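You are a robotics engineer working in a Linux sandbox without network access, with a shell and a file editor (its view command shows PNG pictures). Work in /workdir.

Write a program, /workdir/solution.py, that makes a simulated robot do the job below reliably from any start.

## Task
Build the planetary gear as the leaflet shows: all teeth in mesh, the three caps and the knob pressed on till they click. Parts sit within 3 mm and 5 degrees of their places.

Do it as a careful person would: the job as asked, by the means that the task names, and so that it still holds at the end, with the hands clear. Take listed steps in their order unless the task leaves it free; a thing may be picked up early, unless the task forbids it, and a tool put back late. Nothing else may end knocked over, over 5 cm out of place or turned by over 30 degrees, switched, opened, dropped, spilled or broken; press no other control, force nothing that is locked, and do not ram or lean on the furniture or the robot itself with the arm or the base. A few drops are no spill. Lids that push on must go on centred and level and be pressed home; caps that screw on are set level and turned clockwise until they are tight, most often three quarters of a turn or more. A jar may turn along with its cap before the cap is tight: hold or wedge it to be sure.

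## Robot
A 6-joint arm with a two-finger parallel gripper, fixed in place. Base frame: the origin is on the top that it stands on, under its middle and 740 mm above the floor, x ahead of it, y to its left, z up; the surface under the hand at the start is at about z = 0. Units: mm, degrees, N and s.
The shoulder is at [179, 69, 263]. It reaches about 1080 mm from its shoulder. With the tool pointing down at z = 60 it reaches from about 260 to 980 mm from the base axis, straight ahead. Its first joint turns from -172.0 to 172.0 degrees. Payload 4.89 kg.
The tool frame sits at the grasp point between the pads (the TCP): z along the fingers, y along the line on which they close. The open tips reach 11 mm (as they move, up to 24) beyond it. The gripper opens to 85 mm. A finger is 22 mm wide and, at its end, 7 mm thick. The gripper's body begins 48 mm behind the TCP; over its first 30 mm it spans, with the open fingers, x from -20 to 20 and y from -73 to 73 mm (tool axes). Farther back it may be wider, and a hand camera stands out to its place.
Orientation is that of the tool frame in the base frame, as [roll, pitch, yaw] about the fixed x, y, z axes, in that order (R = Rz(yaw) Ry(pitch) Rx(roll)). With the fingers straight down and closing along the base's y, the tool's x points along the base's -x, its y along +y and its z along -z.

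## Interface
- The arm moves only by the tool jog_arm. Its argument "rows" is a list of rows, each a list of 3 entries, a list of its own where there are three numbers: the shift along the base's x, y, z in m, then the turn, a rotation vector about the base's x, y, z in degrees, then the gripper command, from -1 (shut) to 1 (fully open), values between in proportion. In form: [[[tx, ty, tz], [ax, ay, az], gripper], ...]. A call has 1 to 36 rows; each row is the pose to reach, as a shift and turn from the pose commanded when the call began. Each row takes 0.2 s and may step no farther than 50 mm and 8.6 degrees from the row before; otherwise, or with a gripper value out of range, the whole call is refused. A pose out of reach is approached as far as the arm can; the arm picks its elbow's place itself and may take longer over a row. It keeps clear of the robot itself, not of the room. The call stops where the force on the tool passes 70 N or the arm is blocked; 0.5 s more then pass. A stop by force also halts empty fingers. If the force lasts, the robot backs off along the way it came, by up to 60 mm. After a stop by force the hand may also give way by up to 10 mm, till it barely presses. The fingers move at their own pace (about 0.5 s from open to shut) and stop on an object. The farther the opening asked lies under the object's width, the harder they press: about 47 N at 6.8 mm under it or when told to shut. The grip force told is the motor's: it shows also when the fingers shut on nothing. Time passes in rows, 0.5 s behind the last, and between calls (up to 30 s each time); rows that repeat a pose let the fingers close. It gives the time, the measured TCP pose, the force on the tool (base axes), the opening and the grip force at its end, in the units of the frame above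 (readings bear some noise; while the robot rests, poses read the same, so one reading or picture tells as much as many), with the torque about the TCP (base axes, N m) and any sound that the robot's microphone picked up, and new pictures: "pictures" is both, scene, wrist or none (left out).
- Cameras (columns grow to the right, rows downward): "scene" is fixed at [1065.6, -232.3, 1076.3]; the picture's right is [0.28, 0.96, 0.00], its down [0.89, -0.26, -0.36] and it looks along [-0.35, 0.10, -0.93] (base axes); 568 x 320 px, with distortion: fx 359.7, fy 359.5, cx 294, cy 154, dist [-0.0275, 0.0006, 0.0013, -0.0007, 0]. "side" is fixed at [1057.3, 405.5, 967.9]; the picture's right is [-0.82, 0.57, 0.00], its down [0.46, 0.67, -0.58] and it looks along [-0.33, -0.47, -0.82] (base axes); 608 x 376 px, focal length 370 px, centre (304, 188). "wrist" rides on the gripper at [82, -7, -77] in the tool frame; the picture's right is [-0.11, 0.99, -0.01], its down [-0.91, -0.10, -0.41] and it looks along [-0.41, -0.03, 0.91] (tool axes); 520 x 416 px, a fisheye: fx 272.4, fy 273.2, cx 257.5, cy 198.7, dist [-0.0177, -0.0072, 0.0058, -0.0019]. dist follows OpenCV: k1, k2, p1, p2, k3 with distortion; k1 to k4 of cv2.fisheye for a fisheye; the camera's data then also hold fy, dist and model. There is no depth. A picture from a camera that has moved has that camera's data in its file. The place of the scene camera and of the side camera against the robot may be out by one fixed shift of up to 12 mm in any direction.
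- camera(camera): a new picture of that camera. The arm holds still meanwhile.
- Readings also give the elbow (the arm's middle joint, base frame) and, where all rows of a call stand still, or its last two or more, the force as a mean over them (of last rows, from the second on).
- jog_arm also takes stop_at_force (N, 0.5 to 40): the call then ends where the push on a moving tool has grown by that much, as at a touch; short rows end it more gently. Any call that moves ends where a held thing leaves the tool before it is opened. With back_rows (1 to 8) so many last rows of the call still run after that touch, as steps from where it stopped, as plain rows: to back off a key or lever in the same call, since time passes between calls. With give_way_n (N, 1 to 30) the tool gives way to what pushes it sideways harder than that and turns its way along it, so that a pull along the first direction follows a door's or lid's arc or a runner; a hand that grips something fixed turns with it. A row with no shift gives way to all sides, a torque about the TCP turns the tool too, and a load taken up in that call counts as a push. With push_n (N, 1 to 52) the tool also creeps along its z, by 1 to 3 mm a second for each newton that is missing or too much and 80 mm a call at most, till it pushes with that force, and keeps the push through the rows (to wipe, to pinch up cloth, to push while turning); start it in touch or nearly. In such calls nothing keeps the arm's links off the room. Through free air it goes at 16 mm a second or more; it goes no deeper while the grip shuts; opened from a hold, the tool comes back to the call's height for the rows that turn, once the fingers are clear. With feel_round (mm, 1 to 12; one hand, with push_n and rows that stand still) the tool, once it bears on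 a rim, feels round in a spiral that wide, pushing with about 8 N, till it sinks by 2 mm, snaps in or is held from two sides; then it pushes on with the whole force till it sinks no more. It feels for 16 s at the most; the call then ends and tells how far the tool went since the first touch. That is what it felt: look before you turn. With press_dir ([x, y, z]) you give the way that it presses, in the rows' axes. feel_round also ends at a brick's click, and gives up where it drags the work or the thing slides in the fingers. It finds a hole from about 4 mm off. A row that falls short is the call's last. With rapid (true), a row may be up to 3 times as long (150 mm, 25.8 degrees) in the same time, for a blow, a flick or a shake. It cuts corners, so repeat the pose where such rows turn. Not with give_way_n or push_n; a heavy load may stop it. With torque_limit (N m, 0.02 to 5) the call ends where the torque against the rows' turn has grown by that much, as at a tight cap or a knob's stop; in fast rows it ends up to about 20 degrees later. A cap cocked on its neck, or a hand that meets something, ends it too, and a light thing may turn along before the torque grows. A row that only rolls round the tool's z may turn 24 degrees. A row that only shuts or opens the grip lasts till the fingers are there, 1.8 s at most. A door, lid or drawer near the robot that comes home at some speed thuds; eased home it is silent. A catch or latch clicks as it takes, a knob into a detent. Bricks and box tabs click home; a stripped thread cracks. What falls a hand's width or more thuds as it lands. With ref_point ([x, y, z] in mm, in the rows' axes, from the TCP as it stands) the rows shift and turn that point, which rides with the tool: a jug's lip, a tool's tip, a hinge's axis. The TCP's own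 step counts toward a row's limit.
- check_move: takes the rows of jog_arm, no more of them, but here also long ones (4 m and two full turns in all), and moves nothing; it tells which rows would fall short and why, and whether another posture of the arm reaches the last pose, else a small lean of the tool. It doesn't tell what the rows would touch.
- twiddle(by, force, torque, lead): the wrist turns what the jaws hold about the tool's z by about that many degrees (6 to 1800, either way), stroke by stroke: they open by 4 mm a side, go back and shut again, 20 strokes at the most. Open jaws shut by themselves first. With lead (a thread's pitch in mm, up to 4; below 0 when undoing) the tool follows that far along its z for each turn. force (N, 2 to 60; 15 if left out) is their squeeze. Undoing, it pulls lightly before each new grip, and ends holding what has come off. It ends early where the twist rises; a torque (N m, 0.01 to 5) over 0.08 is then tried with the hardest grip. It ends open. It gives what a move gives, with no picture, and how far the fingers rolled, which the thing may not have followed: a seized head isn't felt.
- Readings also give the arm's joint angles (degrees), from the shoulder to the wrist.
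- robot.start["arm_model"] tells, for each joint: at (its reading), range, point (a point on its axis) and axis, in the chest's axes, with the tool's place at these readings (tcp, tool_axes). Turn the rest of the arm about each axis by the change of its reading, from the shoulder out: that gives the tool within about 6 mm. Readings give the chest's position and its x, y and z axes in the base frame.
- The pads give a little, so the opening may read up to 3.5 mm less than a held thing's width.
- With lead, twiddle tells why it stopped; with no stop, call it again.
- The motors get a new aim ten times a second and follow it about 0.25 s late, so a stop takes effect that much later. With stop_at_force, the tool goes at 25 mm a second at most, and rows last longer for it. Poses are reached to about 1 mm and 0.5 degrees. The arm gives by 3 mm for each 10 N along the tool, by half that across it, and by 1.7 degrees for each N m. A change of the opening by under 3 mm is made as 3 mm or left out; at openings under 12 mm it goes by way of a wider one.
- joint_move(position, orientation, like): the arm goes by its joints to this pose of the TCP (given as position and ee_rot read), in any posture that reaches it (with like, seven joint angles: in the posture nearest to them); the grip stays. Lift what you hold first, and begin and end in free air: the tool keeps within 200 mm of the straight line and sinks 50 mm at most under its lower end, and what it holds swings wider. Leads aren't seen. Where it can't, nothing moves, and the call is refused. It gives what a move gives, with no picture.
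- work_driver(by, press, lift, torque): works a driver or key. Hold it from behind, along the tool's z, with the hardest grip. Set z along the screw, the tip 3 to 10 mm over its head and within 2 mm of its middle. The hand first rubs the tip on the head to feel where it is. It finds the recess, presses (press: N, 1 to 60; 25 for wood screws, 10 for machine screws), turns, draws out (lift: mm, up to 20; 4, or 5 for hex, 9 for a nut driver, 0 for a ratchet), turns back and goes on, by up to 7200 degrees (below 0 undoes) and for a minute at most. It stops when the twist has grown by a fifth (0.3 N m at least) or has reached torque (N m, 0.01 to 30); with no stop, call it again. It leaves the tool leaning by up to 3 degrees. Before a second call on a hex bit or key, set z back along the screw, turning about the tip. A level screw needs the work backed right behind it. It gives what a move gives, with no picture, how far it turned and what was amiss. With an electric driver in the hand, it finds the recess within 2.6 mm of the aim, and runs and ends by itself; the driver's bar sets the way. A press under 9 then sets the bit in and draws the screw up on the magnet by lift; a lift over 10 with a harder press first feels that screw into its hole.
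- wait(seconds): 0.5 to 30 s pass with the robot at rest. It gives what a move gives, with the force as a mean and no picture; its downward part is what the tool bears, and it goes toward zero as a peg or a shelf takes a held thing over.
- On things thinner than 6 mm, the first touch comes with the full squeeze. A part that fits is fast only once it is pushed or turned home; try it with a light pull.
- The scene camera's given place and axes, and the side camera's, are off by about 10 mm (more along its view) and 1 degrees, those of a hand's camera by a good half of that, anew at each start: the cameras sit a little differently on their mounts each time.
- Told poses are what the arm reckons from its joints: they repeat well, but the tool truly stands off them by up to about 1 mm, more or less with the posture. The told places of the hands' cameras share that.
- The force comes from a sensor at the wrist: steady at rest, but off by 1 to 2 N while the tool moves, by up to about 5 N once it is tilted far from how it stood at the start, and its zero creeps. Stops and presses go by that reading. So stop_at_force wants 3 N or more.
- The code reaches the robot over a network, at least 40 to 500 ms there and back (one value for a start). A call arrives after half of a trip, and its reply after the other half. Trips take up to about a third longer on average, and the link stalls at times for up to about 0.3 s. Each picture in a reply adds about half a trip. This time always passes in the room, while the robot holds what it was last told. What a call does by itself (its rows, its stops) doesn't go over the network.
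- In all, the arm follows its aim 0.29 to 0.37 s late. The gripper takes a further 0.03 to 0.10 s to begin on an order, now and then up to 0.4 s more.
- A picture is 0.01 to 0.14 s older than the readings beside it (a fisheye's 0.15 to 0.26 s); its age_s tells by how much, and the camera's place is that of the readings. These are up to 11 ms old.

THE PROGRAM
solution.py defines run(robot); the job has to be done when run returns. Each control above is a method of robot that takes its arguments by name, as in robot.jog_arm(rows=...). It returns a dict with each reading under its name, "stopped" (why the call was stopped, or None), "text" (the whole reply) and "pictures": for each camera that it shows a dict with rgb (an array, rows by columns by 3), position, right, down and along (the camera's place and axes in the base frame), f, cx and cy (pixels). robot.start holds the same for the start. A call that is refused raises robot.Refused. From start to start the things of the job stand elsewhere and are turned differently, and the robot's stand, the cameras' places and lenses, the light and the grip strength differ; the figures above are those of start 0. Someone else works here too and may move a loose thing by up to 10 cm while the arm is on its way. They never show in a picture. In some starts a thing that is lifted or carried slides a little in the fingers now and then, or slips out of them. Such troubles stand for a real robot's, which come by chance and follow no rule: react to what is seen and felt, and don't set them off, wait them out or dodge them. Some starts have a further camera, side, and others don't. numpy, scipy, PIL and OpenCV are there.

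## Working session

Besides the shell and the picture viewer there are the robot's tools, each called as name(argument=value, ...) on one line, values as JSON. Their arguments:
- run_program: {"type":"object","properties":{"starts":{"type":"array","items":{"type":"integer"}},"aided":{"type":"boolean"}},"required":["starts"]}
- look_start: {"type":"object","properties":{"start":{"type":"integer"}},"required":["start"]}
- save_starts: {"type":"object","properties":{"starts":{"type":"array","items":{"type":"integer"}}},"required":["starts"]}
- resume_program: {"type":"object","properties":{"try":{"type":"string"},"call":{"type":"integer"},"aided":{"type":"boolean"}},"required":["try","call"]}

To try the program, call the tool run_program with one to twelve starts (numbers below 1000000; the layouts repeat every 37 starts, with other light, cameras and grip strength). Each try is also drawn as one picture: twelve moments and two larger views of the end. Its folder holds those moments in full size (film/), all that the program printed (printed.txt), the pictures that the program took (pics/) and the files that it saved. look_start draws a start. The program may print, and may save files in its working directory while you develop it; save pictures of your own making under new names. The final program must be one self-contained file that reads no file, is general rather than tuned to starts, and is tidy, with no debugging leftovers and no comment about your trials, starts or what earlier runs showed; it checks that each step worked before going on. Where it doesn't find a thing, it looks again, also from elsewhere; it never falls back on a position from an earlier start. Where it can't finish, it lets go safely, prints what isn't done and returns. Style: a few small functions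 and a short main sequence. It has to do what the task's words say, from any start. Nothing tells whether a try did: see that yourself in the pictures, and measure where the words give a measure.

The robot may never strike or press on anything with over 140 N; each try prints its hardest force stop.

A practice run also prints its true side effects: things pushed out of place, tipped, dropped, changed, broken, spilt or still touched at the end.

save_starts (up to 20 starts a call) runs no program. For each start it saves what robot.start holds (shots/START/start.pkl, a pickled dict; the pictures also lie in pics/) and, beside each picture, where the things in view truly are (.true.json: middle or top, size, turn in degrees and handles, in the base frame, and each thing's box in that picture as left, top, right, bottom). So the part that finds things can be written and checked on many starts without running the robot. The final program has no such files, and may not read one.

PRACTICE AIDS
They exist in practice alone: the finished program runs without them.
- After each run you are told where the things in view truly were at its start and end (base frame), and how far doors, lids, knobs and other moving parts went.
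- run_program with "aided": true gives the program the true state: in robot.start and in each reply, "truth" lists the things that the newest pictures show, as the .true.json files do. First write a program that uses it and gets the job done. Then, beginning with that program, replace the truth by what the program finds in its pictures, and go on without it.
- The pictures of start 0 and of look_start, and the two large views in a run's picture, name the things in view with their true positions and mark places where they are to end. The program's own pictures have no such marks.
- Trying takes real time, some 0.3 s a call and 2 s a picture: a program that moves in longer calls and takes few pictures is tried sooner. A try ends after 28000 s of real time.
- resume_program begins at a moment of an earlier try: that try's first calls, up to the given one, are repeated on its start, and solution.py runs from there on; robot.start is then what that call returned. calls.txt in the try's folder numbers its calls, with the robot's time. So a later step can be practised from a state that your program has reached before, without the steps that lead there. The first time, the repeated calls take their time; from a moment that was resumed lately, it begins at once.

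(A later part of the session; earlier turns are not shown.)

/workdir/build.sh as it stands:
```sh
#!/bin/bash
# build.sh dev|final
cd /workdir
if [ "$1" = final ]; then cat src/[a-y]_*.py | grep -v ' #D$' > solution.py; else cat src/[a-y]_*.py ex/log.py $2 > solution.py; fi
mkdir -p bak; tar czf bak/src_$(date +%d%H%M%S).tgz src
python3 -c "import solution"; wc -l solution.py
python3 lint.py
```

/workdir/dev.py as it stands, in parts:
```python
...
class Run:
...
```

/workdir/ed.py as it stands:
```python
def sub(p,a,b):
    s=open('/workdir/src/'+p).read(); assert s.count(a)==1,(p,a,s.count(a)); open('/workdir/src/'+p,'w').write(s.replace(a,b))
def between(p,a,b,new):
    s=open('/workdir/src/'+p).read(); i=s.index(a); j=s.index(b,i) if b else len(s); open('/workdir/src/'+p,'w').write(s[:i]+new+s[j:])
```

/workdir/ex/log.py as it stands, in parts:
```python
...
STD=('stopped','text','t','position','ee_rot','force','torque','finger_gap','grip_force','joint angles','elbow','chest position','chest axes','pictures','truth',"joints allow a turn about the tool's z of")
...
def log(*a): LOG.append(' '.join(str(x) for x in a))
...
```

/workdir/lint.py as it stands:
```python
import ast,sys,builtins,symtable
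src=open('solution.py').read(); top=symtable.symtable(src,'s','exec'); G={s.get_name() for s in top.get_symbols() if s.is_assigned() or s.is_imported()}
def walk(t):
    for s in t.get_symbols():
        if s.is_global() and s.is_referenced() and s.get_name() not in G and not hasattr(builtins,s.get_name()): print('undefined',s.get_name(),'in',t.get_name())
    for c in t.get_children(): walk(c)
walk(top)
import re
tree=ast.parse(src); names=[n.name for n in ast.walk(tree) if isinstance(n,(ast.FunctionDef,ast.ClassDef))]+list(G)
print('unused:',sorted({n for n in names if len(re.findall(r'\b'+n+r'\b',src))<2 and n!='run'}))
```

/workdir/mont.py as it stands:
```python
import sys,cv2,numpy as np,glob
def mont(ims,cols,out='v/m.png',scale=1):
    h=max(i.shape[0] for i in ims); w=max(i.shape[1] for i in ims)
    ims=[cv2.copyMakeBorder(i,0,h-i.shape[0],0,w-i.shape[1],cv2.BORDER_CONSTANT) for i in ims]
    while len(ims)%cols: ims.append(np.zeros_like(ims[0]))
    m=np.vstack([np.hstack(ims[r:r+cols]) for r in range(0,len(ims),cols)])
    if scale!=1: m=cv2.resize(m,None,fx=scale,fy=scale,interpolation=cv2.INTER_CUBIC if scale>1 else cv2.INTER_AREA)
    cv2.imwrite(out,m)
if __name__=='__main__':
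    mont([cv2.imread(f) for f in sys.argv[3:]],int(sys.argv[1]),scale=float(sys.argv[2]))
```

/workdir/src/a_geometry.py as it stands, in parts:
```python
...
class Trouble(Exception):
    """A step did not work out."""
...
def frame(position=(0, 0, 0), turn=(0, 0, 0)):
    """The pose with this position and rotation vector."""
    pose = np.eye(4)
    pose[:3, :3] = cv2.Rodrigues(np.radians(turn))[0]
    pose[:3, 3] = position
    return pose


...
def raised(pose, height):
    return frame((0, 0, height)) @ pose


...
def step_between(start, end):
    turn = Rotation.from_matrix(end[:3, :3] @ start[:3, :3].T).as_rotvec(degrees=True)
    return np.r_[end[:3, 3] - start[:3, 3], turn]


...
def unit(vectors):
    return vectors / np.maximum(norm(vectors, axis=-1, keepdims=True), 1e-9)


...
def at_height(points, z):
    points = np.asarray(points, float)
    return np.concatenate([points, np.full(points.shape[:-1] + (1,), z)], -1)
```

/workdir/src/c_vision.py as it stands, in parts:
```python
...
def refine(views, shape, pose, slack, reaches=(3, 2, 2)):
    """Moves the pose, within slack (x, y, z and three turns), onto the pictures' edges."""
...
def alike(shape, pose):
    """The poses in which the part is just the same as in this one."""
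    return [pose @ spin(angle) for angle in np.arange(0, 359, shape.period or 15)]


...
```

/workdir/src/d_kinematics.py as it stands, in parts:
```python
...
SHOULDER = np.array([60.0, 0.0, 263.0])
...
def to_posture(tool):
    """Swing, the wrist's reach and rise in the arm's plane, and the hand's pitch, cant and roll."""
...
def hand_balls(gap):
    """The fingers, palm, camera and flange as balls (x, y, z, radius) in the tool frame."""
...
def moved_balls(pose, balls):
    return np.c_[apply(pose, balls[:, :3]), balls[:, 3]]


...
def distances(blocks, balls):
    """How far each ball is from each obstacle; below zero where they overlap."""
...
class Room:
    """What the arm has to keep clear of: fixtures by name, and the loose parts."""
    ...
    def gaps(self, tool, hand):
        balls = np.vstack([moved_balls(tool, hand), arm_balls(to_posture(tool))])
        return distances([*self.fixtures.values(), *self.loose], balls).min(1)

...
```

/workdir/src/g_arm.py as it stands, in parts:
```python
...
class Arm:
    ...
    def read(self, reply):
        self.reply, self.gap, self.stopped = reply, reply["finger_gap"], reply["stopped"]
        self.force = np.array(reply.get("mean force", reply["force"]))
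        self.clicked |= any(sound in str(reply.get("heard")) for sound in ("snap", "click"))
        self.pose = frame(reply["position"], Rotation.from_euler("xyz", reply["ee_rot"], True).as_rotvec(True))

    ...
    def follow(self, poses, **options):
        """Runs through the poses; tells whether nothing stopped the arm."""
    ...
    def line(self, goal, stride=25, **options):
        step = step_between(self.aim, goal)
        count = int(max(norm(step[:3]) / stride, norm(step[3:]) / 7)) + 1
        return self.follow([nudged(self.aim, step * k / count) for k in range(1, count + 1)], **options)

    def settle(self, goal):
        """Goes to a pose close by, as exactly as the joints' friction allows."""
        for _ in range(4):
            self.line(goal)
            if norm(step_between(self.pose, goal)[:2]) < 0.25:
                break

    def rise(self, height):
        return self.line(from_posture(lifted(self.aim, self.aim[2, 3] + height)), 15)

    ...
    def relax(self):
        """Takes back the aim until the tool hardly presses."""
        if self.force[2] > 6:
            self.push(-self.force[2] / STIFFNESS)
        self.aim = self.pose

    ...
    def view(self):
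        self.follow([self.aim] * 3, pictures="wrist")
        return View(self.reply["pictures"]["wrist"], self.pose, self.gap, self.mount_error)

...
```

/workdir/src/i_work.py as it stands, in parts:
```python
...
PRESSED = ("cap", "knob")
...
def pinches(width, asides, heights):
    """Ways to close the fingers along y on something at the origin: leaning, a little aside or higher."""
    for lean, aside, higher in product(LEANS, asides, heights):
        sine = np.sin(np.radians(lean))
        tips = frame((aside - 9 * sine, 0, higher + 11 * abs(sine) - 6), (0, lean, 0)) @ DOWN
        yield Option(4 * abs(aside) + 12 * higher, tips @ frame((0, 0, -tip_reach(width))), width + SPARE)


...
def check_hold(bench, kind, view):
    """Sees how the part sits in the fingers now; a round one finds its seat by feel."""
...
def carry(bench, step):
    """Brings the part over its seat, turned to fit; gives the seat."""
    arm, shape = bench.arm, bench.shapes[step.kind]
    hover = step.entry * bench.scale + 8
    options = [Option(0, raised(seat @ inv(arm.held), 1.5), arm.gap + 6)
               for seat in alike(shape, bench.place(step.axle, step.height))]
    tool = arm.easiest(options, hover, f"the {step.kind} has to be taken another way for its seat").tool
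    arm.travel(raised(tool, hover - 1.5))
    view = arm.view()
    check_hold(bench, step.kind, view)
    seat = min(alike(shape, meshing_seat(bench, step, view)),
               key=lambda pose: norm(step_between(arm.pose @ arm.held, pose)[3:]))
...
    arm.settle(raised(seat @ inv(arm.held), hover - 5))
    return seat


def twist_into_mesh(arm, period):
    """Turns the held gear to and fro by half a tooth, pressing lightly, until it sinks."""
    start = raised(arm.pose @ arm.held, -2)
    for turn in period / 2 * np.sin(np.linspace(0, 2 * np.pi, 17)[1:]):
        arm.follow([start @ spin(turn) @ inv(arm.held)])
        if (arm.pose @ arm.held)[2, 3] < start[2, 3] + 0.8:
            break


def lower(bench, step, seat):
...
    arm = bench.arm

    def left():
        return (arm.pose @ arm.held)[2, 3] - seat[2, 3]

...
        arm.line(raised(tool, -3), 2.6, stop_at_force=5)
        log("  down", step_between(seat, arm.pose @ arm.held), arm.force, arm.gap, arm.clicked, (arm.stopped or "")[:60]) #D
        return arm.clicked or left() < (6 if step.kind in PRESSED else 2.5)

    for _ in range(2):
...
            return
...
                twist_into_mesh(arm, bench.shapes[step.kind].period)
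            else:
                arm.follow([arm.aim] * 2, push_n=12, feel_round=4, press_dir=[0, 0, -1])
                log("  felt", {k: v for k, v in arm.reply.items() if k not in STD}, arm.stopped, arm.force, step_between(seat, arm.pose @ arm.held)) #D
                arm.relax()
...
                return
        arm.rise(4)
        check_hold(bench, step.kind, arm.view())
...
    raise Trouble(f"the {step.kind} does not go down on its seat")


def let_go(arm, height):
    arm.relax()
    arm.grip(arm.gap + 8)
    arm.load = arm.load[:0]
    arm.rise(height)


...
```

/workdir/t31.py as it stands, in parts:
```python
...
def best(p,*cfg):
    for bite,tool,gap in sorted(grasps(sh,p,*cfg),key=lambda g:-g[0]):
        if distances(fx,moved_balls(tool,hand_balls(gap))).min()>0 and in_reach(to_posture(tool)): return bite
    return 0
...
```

```bash
cd /workdir && python3 - <<'EOF'
from ed import *
s=open('src/i_work.py').read()
a=s.index('    log("  plate seen"'); b=s.index('def twist_into_mesh')
s=s[:a]+'''    plate = refine([view], bench.shapes["plate"], bench.plate, (2, 2, 2, 0, 0, 0))
    seat = frame((*(plate - bench.plate)[:2, 3], 0)) @ seat   # the arm's own error differs with its posture
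    log("  plate seen", step_between(bench.plate, plate)[:3], to_posture(arm.pose)) #D
    arm.settle(raised(seat @ inv(arm.held), hover - 5))
    return seat


'''+s[b:]
a=s.index('def lower(bench'); b=s.index('def let_go')
s=s[:a]+'''def lower(bench, step, seat):
    """Lets the part down on its seat; where it catches, feels for the way in, then aims anew."""
    arm = bench.arm

    def left():
        return (arm.pose @ arm.held)[2, 3] - seat[2, 3]

    def goes_down(tool):
        arm.line(raised(tool, -3), 2.6, stop_at_force=5)
        log("  down", step_between(seat, arm.pose @ arm.held), arm.force, arm.gap, arm.clicked, (arm.stopped or "")[:60]) #D
        return arm.clicked or left() < (6 if step.kind in PRESSED else 2.5)

    for _ in range(2):
        if goes_down(seat @ inv(arm.held)):
            return
        for may_twist in (step.kind in ("planet", "sun"), False):
            if may_twist and left() < 16:
                twist_into_mesh(arm, bench.shapes[step.kind].period)
            else:
                arm.follow([arm.aim] * 2, push_n=12, feel_round=4, press_dir=[0, 0, -1])
                log("  felt", {k: v for k, v in arm.reply.items() if k not in STD}, arm.stopped, arm.force, step_between(seat, arm.pose @ arm.held)) #D
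                arm.relax()
            if goes_down(raised(arm.aim, -left())):
                return
        arm.rise(4)
        check_hold(bench, step.kind, arm.view())
        arm.settle(raised(seat @ inv(arm.held), left()))
    raise Trouble(f"the {step.kind} does not go down on its seat")


'''+s[b:]
open('src/i_work.py','w').write(s)
EOF
grep -n "11.5, 117" src/h_bench.py; grep -n "goes_down\|own error" src/i_work.py; ./build.sh dev; cat summ.py
```

```text
90:        body, lugs = np.multiply([(95, 95, 0), (11.5, 117, -5.5)], self.scale)
212:    seat = frame((*(plate - bench.plate)[:2, 3], 0)) @ seat   # the arm's own error differs with its posture
234:    def goes_down(tool):
240:        if goes_down(seat @ inv(arm.held)):
249:            if goes_down(raised(arm.aim, -left())):
1534 solution.py
unused: ['__getattr__']
import sys,glob,re
for d in sorted(glob.glob(f'runs/{sys.argv[1]}_*'),key=lambda d:int(d.split('start')[1])):
    try: L=open(d+'/log.txt').read().splitlines()
    except: print(d,'no log'); continue
    P=open(d+'/printed.txt').read().strip().splitlines()
    print(d[5:],'|',P[-1][:110] if P else '','| felt',sum('  felt' in l for l in L),L[-1][:8])
    st=''
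    for i,l in enumerate(L):
        if l.startswith('STEP'): st=re.search(r"kind='(\w+)', axle=(\w+)",l).group(1,2)
        if l.startswith('TROUBLE') and len(sys.argv)>2: print('     ',*st,l[8:].replace('; the commanded pose is now the measured one','').replace('the arm did not get there ','')[:110])
```

run_program(starts=[193,22,157,167,114,43,55,140,89,71], aided=true)

```text
start 193: the program ran to its end; ended at 624 s after 345 calls; force stops 0; side effects: none; picture: runs/041_start193/film.png
truly, at the start (base frame, mm): ring gear middle [672.0, -11.0, -2.0], turned 174.0 degrees; planet gear middle [668.0, 504.0, 5.0], turned -173.0 degrees; planet gear middle [830.0, 413.0, 5.0], turned 154.0 degrees; planet gear middle [733.0, 417.0, 5.0], turned -98.0 degrees; sun gear middle [847.0, 57.0, 27.0], turned 18.0 degrees; planet carrier middle [908.0, 195.0, -4.0], turned -64.0 degrees; axle cap middle [963.0, 57.0, 0.0], turned 124.0 degrees; axle cap middle [907.0, -26.0, 0.0], turned 103.0 degrees; axle cap middle [825.0, -10.0, 0.0], turned -107.0 degrees; drive knob middle [822.0, 640.0, 4.0], turned -104.0 degrees; gear leaflet middle [469.0, 235.0, 116.0], turned 87.0 degrees
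truly, at the end (base frame, mm): ring gear middle [746.0, 225.0, 11.0], turned -130.0 degrees; planet gear middle [768.0, 261.0, 17.0], turned -168.0 degrees; planet gear middle [765.0, 188.0, 17.0], turned 167.0 degrees; planet gear middle [703.0, 227.0, 17.0], turned -47.0 degrees; sun gear middle [745.0, 226.0, 39.0], turned 41.0 degrees; planet carrier middle [751.0, 235.0, 37.0], turned -32.0 degrees; axle cap middle [765.0, 188.0, 51.0], turned 177.0 degrees; axle cap middle [768.0, 261.0, 51.0], turned 68.0 degrees; axle cap middle [703.0, 227.0, 51.0], turned -135.0 degrees; drive knob middle [745.0, 226.0, 77.0], turned -153.0 degrees; gear leaflet middle [469.0, 235.0, 116.0], turned 87.0 degrees
Going on with the planet: the part slipped out of the fingers.
The planetary gear is built.

start 22: the program ran to its end; ended at 737 s after 340 calls; force stops 0; side effects: none; picture: runs/041_start22/film.png
truly, at the start (base frame, mm): ring gear middle [176.0, -712.0, 6.0], turned -156.0 degrees; planet gear middle [611.0, -523.0, 12.0], turned 179.0 degrees; planet gear middle [818.0, -388.0, 12.0], turned -60.0 degrees; planet gear middle [703.0, -408.0, 12.0], turned -78.0 degrees; sun gear middle [124.0, -884.0, 33.0], turned 26.0 degrees; planet carrier middle [590.0, -431.0, 4.0], turned -157.0 degrees; axle cap middle [422.0, -799.0, 7.0], turned -135.0 degrees; axle cap middle [277.0, -854.0, 7.0], turned -115.0 degrees; axle cap middle [647.0, -619.0, 7.0], turned 63.0 degrees; drive knob middle [567.0, -672.0, 11.0], turned 21.0 degrees; gear leaflet middle [263.0, -365.0, 142.0], turned 43.0 degrees
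truly, at the end (base frame, mm): ring gear middle [436.0, -586.0, 18.0], turned -151.0 degrees; planet gear middle [409.0, -555.0, 24.0], turned -167.0 degrees; planet gear middle [475.0, -578.0, 24.0], turned -167.0 degrees; planet gear middle [423.0, -624.0, 24.0], turned -24.0 degrees; sun gear middle [436.0, -586.0, 45.0], turned 54.0 degrees; planet carrier middle [433.0, -595.0, 42.0], turned 161.0 degrees; axle cap middle [423.0, -624.0, 55.0], turned -75.0 degrees; axle cap middle [476.0, -578.0, 55.0], turned -100.0 degrees; axle cap middle [409.0, -555.0, 55.0], turned -27.0 degrees; drive knob middle [436.0, -586.0, 81.0], turned 37.0 degrees; gear leaflet middle [263.0, -365.0, 142.0], turned 43.0 degrees
Going on with the planet: the planet seems to have moved.
The planetary gear is built.

start 157: the program ran to its end; ended at 514 s after 321 calls; force stops 0; side effects: none; picture: runs/041_start157/film.png
truly, at the start (base frame, mm): ring gear middle [691.0, -7.0, 2.0], turned 90.0 degrees; planet gear middle [848.0, 583.0, 8.0], turned -150.0 degrees; planet gear middle [883.0, -185.0, 8.0], turned 174.0 degrees; planet gear middle [910.0, 425.0, 8.0], turned 174.0 degrees; sun gear middle [882.0, 93.0, 29.0], turned -49.0 degrees; planet carrier middle [602.0, 618.0, 0.0], turned 172.0 degrees; axle cap middle [915.0, 260.0, 3.0], turned 45.0 degrees; axle cap middle [975.0, -39.0, 3.0], turned -29.0 degrees; axle cap middle [882.0, 371.0, 3.0], turned -126.0 degrees; drive knob middle [949.0, 354.0, 7.0], turned -149.0 degrees; gear leaflet middle [470.0, 256.0, 138.0], turned 85.0 degrees
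truly, at the end (base frame, mm): ring gear middle [748.0, 234.0, 14.0], turned 80.0 degrees; planet gear middle [765.0, 198.0, 20.0], turned -79.0 degrees; planet gear middle [770.0, 268.0, 20.0], turned 161.0 degrees; planet gear middle [708.0, 237.0, 20.0], turned 18.0 degrees; sun gear middle [748.0, 234.0, 41.0], turned -46.0 degrees; planet carrier middle [752.0, 226.0, 38.0], turned -155.0 degrees; axle cap middle [708.0, 238.0, 52.0], turned 177.0 degrees; axle cap middle [770.0, 267.0, 52.0], turned -112.0 degrees; axle cap middle [765.0, 198.0, 52.0], turned -163.0 degrees; drive knob middle [748.0, 234.0, 77.0], turned -91.0 degrees; gear leaflet middle [470.0, 256.0, 138.0], turned 85.0 degrees
The planetary gear is built.

start 167: the program ran to its end; ended at 764 s after 426 calls; force stops 0; side effects: none; picture: runs/041_start167/film.png
truly, at the start (base frame, mm): ring gear middle [585.0, -66.0, -3.0], turned 79.0 degrees; planet gear middle [539.0, 74.0, 3.0], turned -155.0 degrees; planet gear middle [806.0, 376.0, 3.0], turned 53.0 degrees; planet gear middle [556.0, 323.0, 3.0], turned -106.0 degrees; sun gear middle [944.0, -59.0, 25.0], turned 76.0 degrees; planet carrier middle [546.0, 453.0, -5.0], turned -76.0 degrees; axle cap middle [790.0, 115.0, -2.0], turned 56.0 degrees; axle cap middle [782.0, 303.0, -2.0], turned 129.0 degrees; axle cap middle [681.0, 554.0, -2.0], turned -144.0 degrees; drive knob middle [792.0, 43.0, 2.0], turned 93.0 degrees
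truly, at the end (base frame, mm): ring gear middle [675.0, 207.0, 10.0], turned 141.0 degrees; planet gear middle [698.0, 173.0, 16.0], turned -142.0 degrees; planet gear middle [693.0, 245.0, 16.0], turned 147.0 degrees; planet gear middle [634.0, 204.0, 16.0], turned -68.0 degrees; sun gear middle [676.0, 208.0, 37.0], turned 81.0 degrees; planet carrier middle [682.0, 199.0, 34.0], turned -146.0 degrees; axle cap middle [699.0, 173.0, 48.0], turned 27.0 degrees; axle cap middle [634.0, 204.0, 48.0], turned 132.0 degrees; axle cap middle [693.0, 244.0, 48.0], turned 109.0 degrees; drive knob middle [676.0, 208.0, 74.0], turned 101.0 degrees; gear leaflet middle [383.0, 221.0, 117.0], turned 91.0 degrees
Going on with the cap: the cap seems to have moved.
Going on with the cap: the fingers did not get hold of the part.
Going on with the cap: the fingers did not get hold of the part.
The planetary gear is built.

start 114: the program ran to its end; ended at 2978 s after 1350 calls; force stops 0; side effects: none; picture: runs/041_start114/film.png
truly, at the start (base frame, mm): ring gear middle [876.0, -349.0, 4.0], turned -177.0 degrees; planet gear middle [447.0, -419.0, 10.0], turned 6.0 degrees; planet gear middle [408.0, -233.0, 10.0], turned 36.0 degrees; planet gear middle [359.0, -389.0, 10.0], turned 53.0 degrees; sun gear middle [585.0, -433.0, 33.0], turned 155.0 degrees; planet carrier middle [259.0, -231.0, 2.0], turned -1.0 degrees; axle cap middle [729.0, 0.0, 5.0], turned 112.0 degrees; axle cap middle [742.0, -344.0, 5.0], turned 24.0 degrees; axle cap middle [594.0, -143.0, 5.0], turned 146.0 degrees; drive knob middle [494.0, -103.0, 9.0], turned 123.0 degrees
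truly, at the end (base frame, mm): ring gear middle [541.0, -291.0, 17.0], turned 148.0 degrees; planet gear middle [579.0, -271.0, 23.0], turned 63.0 degrees; planet gear middle [539.0, -335.0, 23.0], turned -33.0 degrees; planet gear middle [504.0, -269.0, 23.0], turned -175.0 degrees; sun gear middle [541.0, -291.0, 46.0], turned 134.0 degrees; planet carrier middle [172.0, -184.0, 2.0], turned -3.0 degrees; axle cap middle [729.0, 0.0, 5.0], turned 112.0 degrees; axle cap middle [742.0, -344.0, 5.0], turned 24.0 degrees; axle cap middle [594.0, -143.0, 5.0], turned 146.0 degrees; drive knob middle [494.0, -103.0, 9.0], turned 123.0 degrees; gear leaflet middle [530.0, -570.0, 136.0], turned 178.0 degrees
Going on with the carrier: the fingers did not get hold of the part.
Going on with the carrier: no carrier is in sight.
Going on with the carrier: no carrier is in sight.
Going on with the carrier: no carrier is in sight.
Going on with the carrier: no carrier is in sight.
Going on with the carrier: no carrier is in sight.
Going on with the carrier: no carrier is in sight.
Going on with the carrier: no carrier is in sight.
Going on with the carrier: no carrier is in sight.
Going on with the carrier: no carrier is in sight.
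Going on with the carrier: no carrier is in sight.
Going on with the carrier: no carrier is in sight.
Going on with the carrier: no carrier is in sight.
Going on with the carrier: no carrier is in sight.
Going on with the carrier: no carrier is in sight.
Going on with the carrier: no carrier is in sight.
Stopped: the carrier could not be fitted. Not fitted: carrier, cap, cap, cap, knob.

start 43: the program ran to its end; ended at 639 s after 305 calls; force stops 0; side effects: none; picture: runs/041_start43/film.png
truly, at the start (base frame, mm): ring gear middle [271.0, 826.0, 2.0], turned -14.0 degrees; planet gear middle [89.0, 157.0, 8.0], turned -128.0 degrees; planet gear middle [59.0, 589.0, 8.0], turned 106.0 degrees; planet gear middle [26.0, 366.0, 8.0], turned 122.0 degrees; sun gear middle [335.0, 413.0, 30.0], turned -64.0 degrees; planet carrier middle [374.0, 182.0, 0.0], turned -102.0 degrees; axle cap middle [341.0, 611.0, 3.0], turned 126.0 degrees; axle cap middle [213.0, 963.0, 3.0], turned -6.0 degrees; axle cap middle [149.0, 763.0, 3.0], turned -22.0 degrees; drive knob middle [250.0, 279.0, 7.0], turned -167.0 degrees
truly, at the end (base frame, mm): ring gear middle [216.0, 582.0, 14.0], turned -12.0 degrees; planet gear middle [197.0, 542.0, 21.0], turned -150.0 degrees; planet gear middle [259.0, 585.0, 21.0], turned -30.0 degrees; planet gear middle [191.0, 616.0, 21.0], turned -127.0 degrees; sun gear middle [216.0, 581.0, 43.0], turned -11.0 degrees; planet carrier middle [227.0, 582.0, 40.0], turned -85.0 degrees; axle cap middle [258.0, 585.0, 55.0], turned 132.0 degrees; axle cap middle [197.0, 542.0, 55.0], turned -37.0 degrees; axle cap middle [191.0, 617.0, 55.0], turned 40.0 degrees; drive knob middle [216.0, 581.0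, 82.0], turned -121.0 degrees; gear leaflet middle [494.0, 599.0, 126.0], turned -83.0 degrees
The planetary gear is built.

start 55: the program ran to its end; ended at 674 s after 340 calls; force stops 0; side effects: none; picture: runs/041_start55/film.png
truly, at the start (base frame, mm): ring gear middle [668.0, -95.0, 5.0], turned 45.0 degrees; planet gear middle [730.0, 449.0, 11.0], turned 109.0 degrees; planet gear middle [629.0, 752.0, 11.0], turned 66.0 degrees; planet gear middle [900.0, 568.0, 11.0], turned 67.0 degrees; sun gear middle [779.0, 146.0, 31.0], turned -167.0 degrees; planet carrier middle [436.0, 624.0, 3.0], turned 23.0 degrees; axle cap middle [646.0, 187.0, 6.0], turned -90.0 degrees; axle cap middle [571.0, 417.0, 6.0], turned -42.0 degrees; axle cap middle [833.0, 28.0, 6.0], turned -141.0 degrees; drive knob middle [616.0, 155.0, 10.0], turned 133.0 degrees
truly, at the end (base frame, mm): ring gear middle [664.0, 288.0, 17.0], turned 44.0 degrees; planet gear middle [625.0, 288.0, 23.0], turned 122.0 degrees; planet gear middle [684.0, 323.0, 23.0], turned 50.0 degrees; planet gear middle [685.0, 254.0, 23.0], turned 146.0 degrees; sun gear middle [665.0, 288.0, 43.0], turned -136.0 degrees; planet carrier middle [670.0, 297.0, 41.0], turned -29.0 degrees; axle cap middle [625.0, 288.0, 54.0], turned 170.0 degrees; axle cap middle [684.0, 254.0, 54.0], turned -8.0 degrees; axle cap middle [683.0, 323.0, 54.0], turned 179.0 degrees; drive knob middle [665.0, 288.0, 78.0], turned 131.0 degrees; gear leaflet middle [374.0, 199.0, 135.0], turned 92.0 degrees
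Going on with the carrier: the part slipped out of the fingers.
The planetary gear is built.

start 140: the program ran to its end; ended at 494 s after 306 calls; force stops 0; side effects: none; picture: runs/041_start140/film.png
truly, at the start (base frame, mm): ring gear middle [760.0, -116.0, 5.0], turned 156.0 degrees; planet gear middle [786.0, 330.0, 11.0], turned 14.0 degrees; planet gear middle [875.0, 287.0, 11.0], turned -113.0 degrees; planet gear middle [662.0, 412.0, 11.0], turned -46.0 degrees; sun gear middle [842.0, -242.0, 31.0], turned -6.0 degrees; planet carrier middle [745.0, 561.0, 3.0], turned 158.0 degrees; axle cap middle [926.0, 142.0, 6.0], turned 33.0 degrees; axle cap middle [922.0, 98.0, 6.0], turned -159.0 degrees; axle cap middle [864.0, 1.0, 6.0], turned 35.0 degrees; drive knob middle [616.0, 240.0, 10.0], turned 8.0 degrees; gear leaflet middle [481.0, 63.0, 124.0], turned 89.0 degrees
truly, at the end (base frame, mm): ring gear middle [761.0, 172.0, 16.0], turned 167.0 degrees; planet gear middle [722.0, 169.0, 22.0], turned -43.0 degrees; planet gear middle [782.0, 140.0, 22.0], turned -92.0 degrees; planet gear middle [777.0, 207.0, 22.0], turned -140.0 degrees; sun gear middle [761.0, 172.0, 42.0], turned 19.0 degrees; planet carrier middle [751.0, 171.0, 39.0], turned 94.0 degrees; axle cap middle [722.0, 169.0, 52.0], turned -50.0 degrees; axle cap middle [782.0, 140.0, 52.0], turned -143.0 degrees; axle cap middle [777.0, 207.0, 52.0], turned 10.0 degrees; drive knob middle [761.0, 172.0, 76.0], turned -11.0 degrees; gear leaflet middle [481.0, 63.0, 124.0], turned 89.0 degrees
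The planetary gear is built.

start 89: the program ran to its end; ended at 534 s after 314 calls; force stops 0; side effects: none; picture: runs/041_start89/film.png
truly, at the start (base frame, mm): ring gear middle [698.0, -48.0, 3.0], turned -147.0 degrees; planet gear middle [579.0, 457.0, 9.0], turned -34.0 degrees; planet gear middle [781.0, 567.0, 9.0], turned 53.0 degrees; planet gear middle [830.0, 688.0, 9.0], turned 45.0 degrees; sun gear middle [863.0, 173.0, 31.0], turned -5.0 degrees; planet carrier middle [599.0, 611.0, 1.0], turned -142.0 degrees; axle cap middle [938.0, 103.0, 4.0], turned 62.0 degrees; axle cap middle [877.0, 327.0, 4.0], turned -92.0 degrees; axle cap middle [704.0, 129.0, 4.0], turned -13.0 degrees; drive knob middle [931.0, 524.0, 8.0], turned 0.0 degrees; gear leaflet middle [445.0, 171.0, 122.0], turned 88.0 degrees
truly, at the end (base frame, mm): ring gear middle [732.0, 300.0, 15.0], turned -144.0 degrees; planet gear middle [690.0, 298.0, 22.0], turned -94.0 degrees; planet gear middle [754.0, 264.0, 22.0], turned 74.0 degrees; planet gear middle [752.0, 336.0, 22.0], turned -71.0 degrees; sun gear middle [732.0, 300.0, 43.0], turned 17.0 degrees; planet carrier middle [738.0, 291.0, 41.0], turned -148.0 degrees; axle cap middle [752.0, 336.0, 54.0], turned 3.0 degrees; axle cap middle [690.0, 298.0, 54.0], turned 43.0 degrees; axle cap middle [754.0, 264.0, 54.0], turned 49.0 degrees; drive knob middle [732.0, 300.0, 80.0], turned 90.0 degrees; gear leaflet middle [445.0, 171.0, 122.0], turned 88.0 degrees
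The planetary gear is built.

start 71: the program ran to its end; ended at 1146 s after 617 calls; force stops 0; side effects: none; picture: runs/041_start71/film.png
truly, at the start (base frame, mm): ring gear middle [618.0, -437.0, 4.0], turned -79.0 degrees; planet gear middle [642.0, 1.0, 10.0], turned 146.0 degrees; planet gear middle [915.0, -20.0, 10.0], turned 137.0 degrees; planet gear middle [597.0, -60.0, 10.0], turned -60.0 degrees; sun gear middle [526.0, -242.0, 31.0], turned -35.0 degrees; planet carrier middle [693.0, 192.0, 2.0], turned 63.0 degrees; axle cap middle [770.0, -118.0, 5.0], turned 103.0 degrees; axle cap middle [962.0, -410.0, 5.0], turned 136.0 degrees; axle cap middle [807.0, -427.0, 5.0], turned -100.0 degrees; drive knob middle [773.0, 129.0, 9.0], turned -55.0 degrees; gear leaflet middle [372.0, -194.0, 135.0], turned 88.0 degrees
truly, at the end (base frame, mm): ring gear middle [663.0, -208.0, 16.0], turned -35.0 degrees; planet gear middle [682.0, -243.0, 22.0], turned -143.0 degrees; planet gear middle [683.0, -173.0, 22.0], turned 120.0 degrees; planet gear middle [622.0, -207.0, 22.0], turned -144.0 degrees; sun gear middle [662.0, -208.0, 43.0], turned 11.0 degrees; planet carrier middle [667.0, -199.0, 40.0], turned -31.0 degrees; axle cap middle [622.0, -207.0, 54.0], turned 80.0 degrees; axle cap middle [1010.0, -478.0, 5.0], turned 138.0 degrees; axle cap middle [682.0, -243.0, 54.0], turned 1.0 degrees; drive knob middle [773.0, 129.0, 9.0], turned -55.0 degrees; gear leaflet middle [372.0, -194.0, 135.0], turned 88.0 degrees
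Going on with the cap: the cap seems to have moved.
Going on with the cap: the cap was hemmed in.
Going on with the cap: the cap was hemmed in.
Going on with the cap: the cap was hemmed in.
Going on with the cap: the cap was hemmed in.
Going on with the cap: the cap was hemmed in.
Going on with the cap: the cap was hemmed in.
Going on with the cap: the cap was hemmed in.
Going on with the cap: the cap was hemmed in.
Going on with the cap: the cap was hemmed in.
Going on with the cap: the cap was hemmed in.
Going on with the cap: the cap was hemmed in.
Going on with the cap: the cap was hemmed in.
Going on with the cap: the cap was hemmed in.
Going on with the cap: the cap was hemmed in.
Going on with the cap: the cap was hemmed in.
Stopped: the cap could not be fitted. Not fitted: cap, knob.
```

```bash
cd /workdir; ./build.sh final >/dev/null; python3 summ.py 041; grep -n "kind='carrier'" runs/041_start114/log.txt | head -3; awk "/kind='carrier'/{n++} n>=1&&n<=2" runs/041_start114/log.txt | cut -c1-220 | head -60; cat src/d_kinematics.py
```

```text
041_start22 | The planetary gear is built. | felt 1 cpu 99.2
041_start43 | The planetary gear is built. | felt 2 cpu 54.9
041_start55 | The planetary gear is built. | felt 1 cpu 80.1
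041_start71 | Stopped: the cap could not be fitted. Not fitted: cap, knob. | felt 0 cpu 146.
041_start89 | The planetary gear is built. | felt 4 cpu 53.9
041_start114 | Stopped: the carrier could not be fitted. Not fitted: carrier, cap, cap, cap, knob. | felt 0 cpu 842.
041_start140 | The planetary gear is built. | felt 3 cpu 56.2
041_start157 | The planetary gear is built. | felt 2 cpu 56.1
041_start167 | The planetary gear is built. | felt 4 cpu 78.5
041_start193 | The planetary gear is built. | felt 4 cpu 80.7
80:STEP Step(kind='carrier', axle=None, height=27, entry=41) 275.2
91:STEP Step(kind='carrier', axle=None, height=27, entry=41) 304.6
123:STEP Step(kind='carrier', axle=None, height=27, entry=41) 493.9
STEP Step(kind='carrier', axle=None, height=27, entry=41) 275.2
  loose 35 carrier(259,-242)1.1 cap(437,-203)0.9 knob(496,-103)1.4 cap(742,-343)1.5 cap(732,3)1.5 cap(596,-144)1.4
  examine 35 (259.42,-242.43,-3.42) yaw 88.3 tilt 0.0 0.71 
  chosen 67 108 25 [-67.65 258.24  11.91  -6.49  -4.69 -35.72] 0
  part carrier 35 36 (259.21,-242.54,-3.95) yaw 88.3 tilt 0.0 0.7 0.61 TRUE-EST [-0.4   0.88  0.45] yaw -1.0 tilt 0
  still 0.63
  gripped 10.5 19.3 0.0
TROUBLE the fingers did not get hold of the part 291.7 None
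  loose 37 knob(497,-105)1.4 carrier(171,-194)1.3 cap(742,-343)1.5 cap(732,3)1.5 cap(596,-144)1.4
  seated 38 [-0.76  0.41 -0.  ] 0.11 TRUE-EST [-369.83   97.01  -41.29] yaw -3.0 tilt 0
  loose 38 knob(496,-102)1.4 cap(597,-143)1.5 carrier(171,-194)1.3 cap(742,-343)1.5 cap(732,3)1.5
STEP Step(kind='carrier', axle=None, height=27, entry=41) 304.6
  loose 39 carrier(171,-194)1.3 knob(496,-102)1.4 cap(597,-143)1.5 cap(742,-343)1.5 cap(732,3)1.5
  examine 39 (171.14,-194.34,-3.42) yaw 86.2 tilt 0.0 0.64 
  any way 42 (171.08,-194.52,6.77) yaw -33.8 tilt 179.4 0.55 TRUE-EST [ 0.34 -0.07  0.73] yaw -3.0 tilt 0
  loose 43 knob(496,-102)1.5 cap(596,-143)1.5 cap(743,-346)1.4 carrier(171,-194)1.3 cap(732,3)1.5
  loose 44 knob(496,-105)1.5 carrier(172,-194)1.3 cap(596,-143)1.5 cap(743,-346)1.4 cap(732,3)1.5
  loose 45 cap(596,-140)1.5 cap(732,2)1.5 cap(741,-343)1.5 carrier(172,-194)1.3
  loose 46 carrier(171,-195)1.3 cap(596,-140)1.5 cap(732,2)1.5 cap(741,-343)1.5
  loose 47 knob(495,-104)1.4 carrier(171,-193)1.2 cap(596,-140)1.5 cap(732,2)1.5 cap(741,-343)1.5
  loose 48 knob(494,-101)1.5 cap(740,-345)1.5 cap(730,1)1.5 cap(594,-142)1.5 carrier(171,-193)1.2
  loose 49 cap(742,-345)1.5 knob(494,-101)1.5 cap(730,1)1.5 cap(594,-142)1.5 carrier(171,-193)1.2
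  examine 49 (650.66,-299.04,-3.42) yaw 25.5 tilt 0.0 0.1 NO BLOT
  loose 50 cap(741,-342)1.5 knob(494,-101)1.5 cap(730,1)1.5 cap(594,-142)1.5 carrier(171,-193)1.2
  loose 51 knob(494,-102)1.5 cap(595,-144)1.4 cap(741,-342)1.5 cap(730,1)1.5 carrier(171,-193)1.2
  examine 51 (582.44,-165.19,-3.42) yaw 0.0 tilt 0.0 0.01 
  any way 54 (586.10,-189.11,14.06) yaw -2.3 tilt 123.2 0.17 TRUE-EST [-414.92  -10.13   -9.05] yaw -3.0 tilt 0
  loose 55 knob(494,-102)1.5 cap(595,-144)1.4 cap(741,-342)1.5 cap(730,1)1.5 carrier(171,-193)1.2
  examine 55 (-132.78,-221.97,-3.42) yaw 97.2 tilt 0.0 0.04 NO BLOT
  loose 56 carrier(173,-196)1.2 knob(494,-102)1.5 cap(595,-144)1.4 cap(741,-342)1.5 cap(730,1)1.5
  loose 57 carrier(173,-196)1.2 knob(494,-102)1.5 cap(595,-144)1.4 cap(741,-342)1.5 cap(730,1)1.5
  examine 57 (322.20,-552.82,-3.42) yaw 29.9 tilt 0.0 0.1 NO BLOT
  loose 58 knob(498,-104)1.4 cap(744,-348)1.4 cap(598,-146)1.4 carrier(173,-194)1.2 cap(477,-130)0.9 cap(730,1)1.5
  loose 59 cap(480,-132)0.9 knob(498,-104)1.4 cap(744,-348)1.4 cap(598,-146)1.4 carrier(173,-194)1.2 cap(730,1)1.5
  examine 59 (425.04,-289.52,-3.42) yaw 56.0 tilt 0.0 0.06 NO BLOT
  loose 60 cap(480,-132)0.9 knob(498,-104)1.4 cap(744,-348)1.4 cap(598,-146)1.4 carrier(173,-194)1.2 cap(730,1)1.5
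  examine 60 (594.39,-416.96,-3.42) yaw 37.1 tilt 0.0 0.04 NO BLOT
  loose 61 cap(597,-142)1.5 cap(733,1)1.5 cap(743,-344)1.4 cap(480,-132)0.9 knob(498,-104)1.4 carrier(173,-194)1.2
  loose 62 cap(597,-142)1.5 cap(733,1)1.5 cap(743,-344)1.4 cap(480,-132)0.9 knob(498,-104)1.4 carrier(173,-194)1.2
TROUBLE no carrier is in sight 483.2 None
  loose 63 cap(743,-343)1.3 cap(597,-142)1.5 cap(733,1)1.5 cap(480,-132)0.9 knob(498,-104)1.4 carrier(173,-194)1.2
  seated 64 [-0.64  0.78 -0.  ] 0.12 TRUE-EST [-369.83   97.01  -41.29] yaw -3.0 tilt 0
  loose 64 knob(496,-102)1.4 cap(596,-143)1.5 cap(743,-343)1.3 cap(733,1)1.5 carrier(173,-194)1.2
# ---------------------------------------------------------------- the arm's reach and room

SHOULDER = np.array([60.0, 0.0, 263.0])
UPPER_ARM, FOREARM, WRIST_ASIDE, WRIST_LINK, HAND = 425.0, 392.0, 134.0, 100.0, 242.0
DOWN = frame(turn=(0, 180, 0))


def to_posture(tool):
    """Swing, the wrist's reach and rise in the arm's plane, and the hand's pitch, cant and roll."""
    x, z = tool[:3, 0], tool[:3, 2]
    wrist = tool[:3, 3] - HAND * z - SHOULDER
    swing = bearing(wrist) - np.degrees(np.arcsin(min(WRIST_ASIDE / norm(wrist[:2]), 1)))
    ahead, aside = spin(swing)[:3, :2].T
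    link = unit(np.cross(z, aside))
    root = wrist - WRIST_LINK * link
    return np.array([swing, root @ ahead, root[2], bearing((link @ ahead, link[2])),
                     np.degrees(np.arcsin(z @ aside)), bearing((-link @ x, np.cross(-link, x) @ z))])


def wrist_frame(posture):
    swing, reach, rise, pitch = posture[:4]
    return frame(SHOULDER, (0, 0, swing)) @ frame((reach, WRIST_ASIDE, rise), (0, -pitch, 0))


def from_posture(posture):
    return (wrist_frame(posture) @ frame((WRIST_LINK, 0, 0), (posture[4], 0, 0)) @ DOWN
            @ frame((0, 0, HAND), (0, 0, posture[5])))


def in_reach(posture):
    swing, reach, rise, _, cant, roll = posture
    return reach > 150 and np.hypot(reach, rise) < 809 and max(abs(swing), abs(roll)) < 169 and abs(cant) < 60


@cache
def hand_balls(gap):
    """The fingers, palm, camera and flange as balls (x, y, z, radius) in the tool frame."""
    half, tip = gap / 2, tip_reach(gap)
    side = [(x, half + 3.5, tip - 3.5, 3.5) for x in (-8, 0, 8)]
    side += [(x, half + r, tip - back, r) for x in (-6, 6) for back, r in ((13, 5), (27, 7))]
    side += [(0, half + 16, tip - 48, 16), (0, 35 + 0.22 * gap, -48, 20), (0, 22, -68, 22)]
    middle = [(84, 0, -88, 30), (55, 0, -115, 30), (-8, 0, -105, 46), (-6, 0, -145, 58), (0, 0, -195, 66)]
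    return np.vstack([side, np.multiply(side, (1, -1, 1, 1)), middle])


def moved_balls(pose, balls):
    return np.c_[apply(pose, balls[:, :3]), balls[:, 3]]


def arm_balls(posture):
    """The upper arm, elbow, forearm and wrist as balls in the base frame."""
    swing, reach, rise = posture[:3]
    span = np.hypot(reach, rise)
    bend = np.arccos(np.clip((UPPER_ARM ** 2 + span ** 2 - FOREARM ** 2) / (2 * UPPER_ARM * span), -1, 1))
    x, z = polar(UPPER_ARM, bearing((reach, rise)) + np.degrees(bend))
    links = np.vstack([np.linspace((x / 3, 138, z / 3, 40), (x, 138, z, 40), 14),
                       np.linspace((x, 195, z, 83), (x, 95, z, 76), 4), (x, 55, z, 59), (x, 20, z, 59),
                       np.linspace((x, 7, z, 44), (reach, 7, rise, 40), 14)])
    wrist = np.array([(0, -WRIST_ASIDE, 0, 63), (0, -65, 0, 50), (0, 0, 0, 63), (WRIST_LINK, 0, 0, 70)])
    return np.vstack([moved_balls(frame(SHOULDER, (0, 0, swing)), links), moved_balls(wrist_frame(posture), wrist)])


def block(pose, low, high, rounding=0):
    """An obstacle: the box between two corners in a frame, grown sideways by rounding."""
    middle = np.add(low, high) / 2
    return np.r_[inv(pose @ frame(middle))[:3].ravel(), high - middle, rounding]


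def post(pose, radius, top):
    return block(pose, (0, 0, 0), (0, 0, top), radius)


def floor(level):
    return post(frame((0, 0, level - 600)), 3000, 600)


def distances(blocks, balls):
    """How far each ball is from each obstacle; below zero where they overlap."""
    blocks = np.array(blocks)
    local = blocks[:, :12].reshape(-1, 3, 4) @ np.c_[balls[:, :3], np.ones(len(balls))].T
    x, y, z = np.moveaxis(np.abs(local) - blocks[:, 12:15, None], 1, 0)

    def beyond(a, b):
        return np.hypot(np.maximum(a, 0), np.maximum(b, 0)) + np.minimum(np.maximum(a, b), 0)
    return beyond(beyond(x, y) - blocks[:, 15:], z) - balls[:, 3]


def sweep(start, end):
    """Tool poses from one posture to the other, in steps that fit a row."""
    count = 1
    while True:
        poses = [from_posture(posture) for posture in np.linspace(start, end, count + 1)]
        steps = np.array([step_between(a, b) for a, b in zip(poses, poses[1:])])
        excess = max(norm(steps[:, :3], axis=1).max() / 42, norm(steps[:, 3:], axis=1).max() / 7.5)
        if excess <= 1:
            return poses[1:] if excess > 1e-3 else []
        count = int(count * excess) + 1


def lifted(tool, level):
    """The tool's posture raised to a level, and drawn in if the arm is too short for that."""
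    posture = to_posture(raised(tool, max(level - tool[2, 3], 0)))
    posture[1] = min(posture[1], np.sqrt(811 ** 2 - posture[2] ** 2))
    return posture


class Room:
    """What the arm has to keep clear of: fixtures by name, and the loose parts."""
    LEEWAY = {"face": 8}   # the margin round the leaflet's face may be used up where there is no other way

    def __init__(self):
        self.fixtures = {"bench": floor(300),
                         "stand": block(frame(), (-147, -212, 0), (147, 137, 102)),
                         "column": post(frame((*SHOULDER[:2], 0)), 80, 350),
                         "pole": post(frame((-90, -170, 0)), 36, 1500)}
        self.loose = []

    def gaps(self, tool, hand):
        balls = np.vstack([moved_balls(tool, hand), arm_balls(to_posture(tool))])
        return distances([*self.fixtures.values(), *self.loose], balls).min(1)

    def awkwardness(self, tool, hand):
        """A cost that grows near obstacles and joint limits, and is infinite beyond them."""
        posture = to_posture(tool)
        gaps = self.gaps(tool, hand) if in_reach(posture) else np.array([-1])
        if any(gap < -self.LEEWAY.get(name, 0) for name, gap in zip(self.fixtures, gaps)):
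            return np.inf
        limits = (abs(posture[5]) - 169) / 10, (np.hypot(*posture[1:3]) - 809) / 15, (150 - posture[1]) / 25
        return (30 * np.exp(-gaps / 3) + 6 * np.exp(-gaps / 25)).sum() + 8 * np.exp(limits).sum()

    def route(self, start, goal, hand):
        """The lowest way from start to goal that passes over everything, or None."""
        least = np.minimum(np.minimum(self.gaps(start, hand), self.gaps(goal, hand)) - 1.5, 14)
        for order, lift in product(range(3), (0, 25, 50, 80, 120, 170, 230, 300, 380)):
            up, over = (lifted(pose, min(start[2, 3], goal[2, 3]) + lift) for pose in (start, goal))
            corner = (up, np.r_[over[0], up[1:]], np.r_[up[0], over[1:]])[order]
            stops = [to_posture(start), up, corner, over, to_posture(goal)]
            path = [start] + [pose for a, b in zip(stops, stops[1:]) for pose in sweep(a, b)]
            halfway = (nudged(a, step_between(a, b) / 2) for a, b in zip(path, path[1:]))
            if all((self.gaps(pose, hand) >= least).all() for pose in [*path, *halfway]):
                return path[1:] or [goal]
        return None
```

View /workdir/runs/041_start114/film.png

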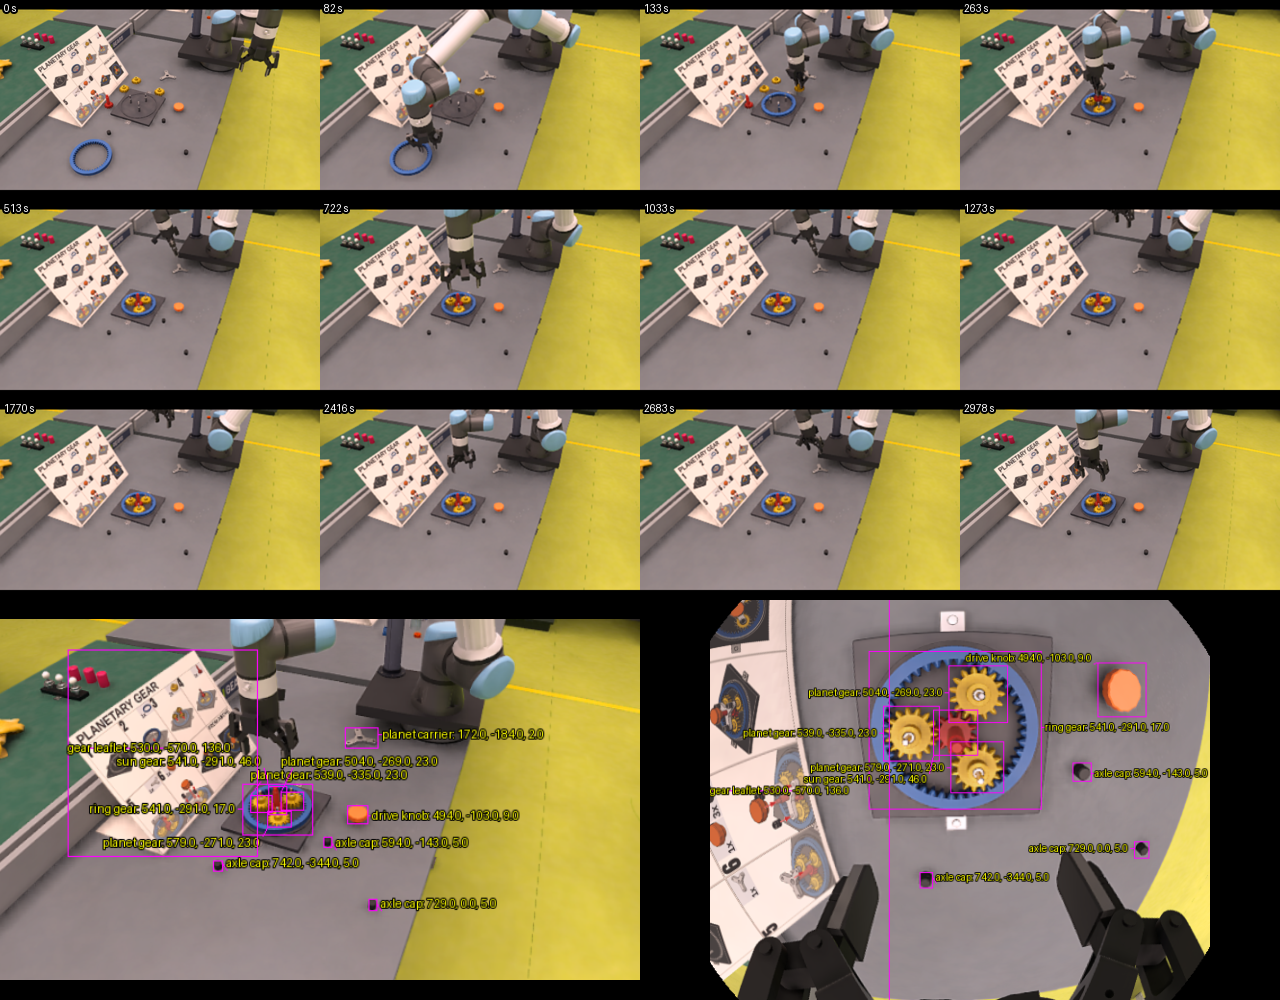

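```bash
cd /workdir && awk "/kind='cap'/{n++} n>=3&&n<=4" runs/041_start71/log.txt | cut -c1-200 | head -30; cat > t71.py <<'EOF'
from dev import *
R=Run('041_start71'); room=Room(); room.fixtures.update(R.fixtures)
shape=R.shapes['cap']; s=R.scale
for r in (980,1000,1020,1040,1050,1063):
    d=np.array([950,-478.]); pose=frame((*(SHOULDER[:2]+unit(d)*r),R.level))
    out=[]
    for lean in range(-72,73,8):
        LEANS=[lean]; best=(9999,0)
        for cost,pinch,gap in pinches(16*s,(0,-6,6),(0,4.5)):
            for st in alike(shape,pose):
                t=st@frame((0,0,8.5*s))@pinch; p=to_posture(t)
                if abs(p[5])<169 and np.hypot(*p[1:3])<min(best[0],830) and room.gaps(t,hand_balls(gap)).min()>0: best=(np.hypot(*p[1:3]),cost)
        if best[0]<9999: out.append((lean,round(best[0])))
    print(r,out)
R=Run('041_start114'); shape=R.shapes['carrier']; rec=[r for r in R.rec if r[0]=='any'][0]
rims=shape.some_rims
for k,b in R.fixtures.items(): print(k,round(distances([b],moved_balls(rec[4],at_height(rims+4.5*unit(rims.mean(0)-rims),0))).min(),1),end='; ')
mont(2,1,[R.files[i] for i in (39,40,41,42)]) if 0 else None
print([R.files[i] for i in (39,40,41,42)])
EOF
OMP_NUM_THREADS=1 python3 t71.py
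```

```text
STEP Step(kind='cap', axle=240, height=37, entry=11) 426.6
  loose 50 cap(963,-409)1.1 knob(773,129)1.5
  examine 50 (963.37,-409.43,-3.72) yaw -0.3 tilt 0.0 0.67 
  ends [50] [1.01 0.7 ]
  chosen 80 142 22 [ -35.54  739.64 -115.06   38.16   13.04  -16.02] 0
  part cap 50 51 (963.21,-409.48,-4.00) yaw -7.3 tilt 0.0 0.68 0.03 TRUE-EST [ 46.79 -68.52   1.  ] yaw 138.0 tilt 0
  still 0.05
TROUBLE the cap seems to have moved 442.2 None
  loose 52 cap(1011,-478)1.4 knob(773,129)1.5
  seated 53 [-1.15  1.03 -0.  ] 0.12 TRUE-EST [ -2.14 -70.16   1.24] yaw 1.0 tilt 0
  darkness 0.9839667 0.7729257
  loose 53 cap(1011,-478)1.4 knob(773,129)1.5
STEP Step(kind='cap', axle=240, height=37, entry=11) 454.3
  change 39 54 [ 759.67 -143.94   19.78] 0.035331376 TRUE-EST [-77.67 -99.06  26.22] yaw 1.0 tilt 0
  loose 55 cap(1011,-477)1.2 knob(773,129)1.5
  examine 55 (1011.07,-477.45,-3.72) yaw 0.2 tilt 0.0 0.67 
  any way 58 (1010.92,-477.53,10.67) yaw -3.7 tilt 179.0 0.63 TRUE-EST [-1.06 -0.46  2.33] yaw 138.0 tilt 0
  ends [55] [1.03 0.7 ]
TROUBLE the cap was hemmed in 483.8 None
  loose 59 cap(1011,-478)1.5 knob(773,129)1.5
  seated 60 [-1.    0.77  0.  ] 0.13 TRUE-EST [ -2.14 -70.16   1.24] yaw 1.0 tilt 0
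  darkness 0.9803431 0.75919664
  loose 60 cap(1011,-478)1.5 knob(773,129)1.5
980 [(-72, 721), (-64, 721), (-56, 721), (-48, 721), (-40, 721), (-32, 721), (-24, 721), (-16, 721), (-8, 721), (0, 721), (8, 721), (16, 721), (24, 721), (32, 721), (40, 721), (48, 721), (56, 721), (64, 721), (72, 721)]
1000 [(-72, 750), (-64, 750), (-56, 750), (-48, 750), (-40, 750), (-32, 750), (-24, 750), (-16, 750), (-8, 750), (0, 750), (8, 750), (16, 750), (24, 750), (32, 750), (40, 750), (48, 750), (56, 750), (64, 750), (72, 750)]
1020 []
1040 []
1050 []
1063 []
bench -0.0; stand -6.1; column 104.3; pole 186.1; face 251.4; back 377.9; rail 423.9; pin 333.6; plate 231.2; lugs 212.1; ['/workdir/runs/041_start114/pics/205_wrist.png', '/workdir/runs/041_start114/pics/208_wrist.png', '/workdir/runs/041_start114/pics/212_wrist.png', '/workdir/runs/041_start114/pics/216_wrist.png']
```

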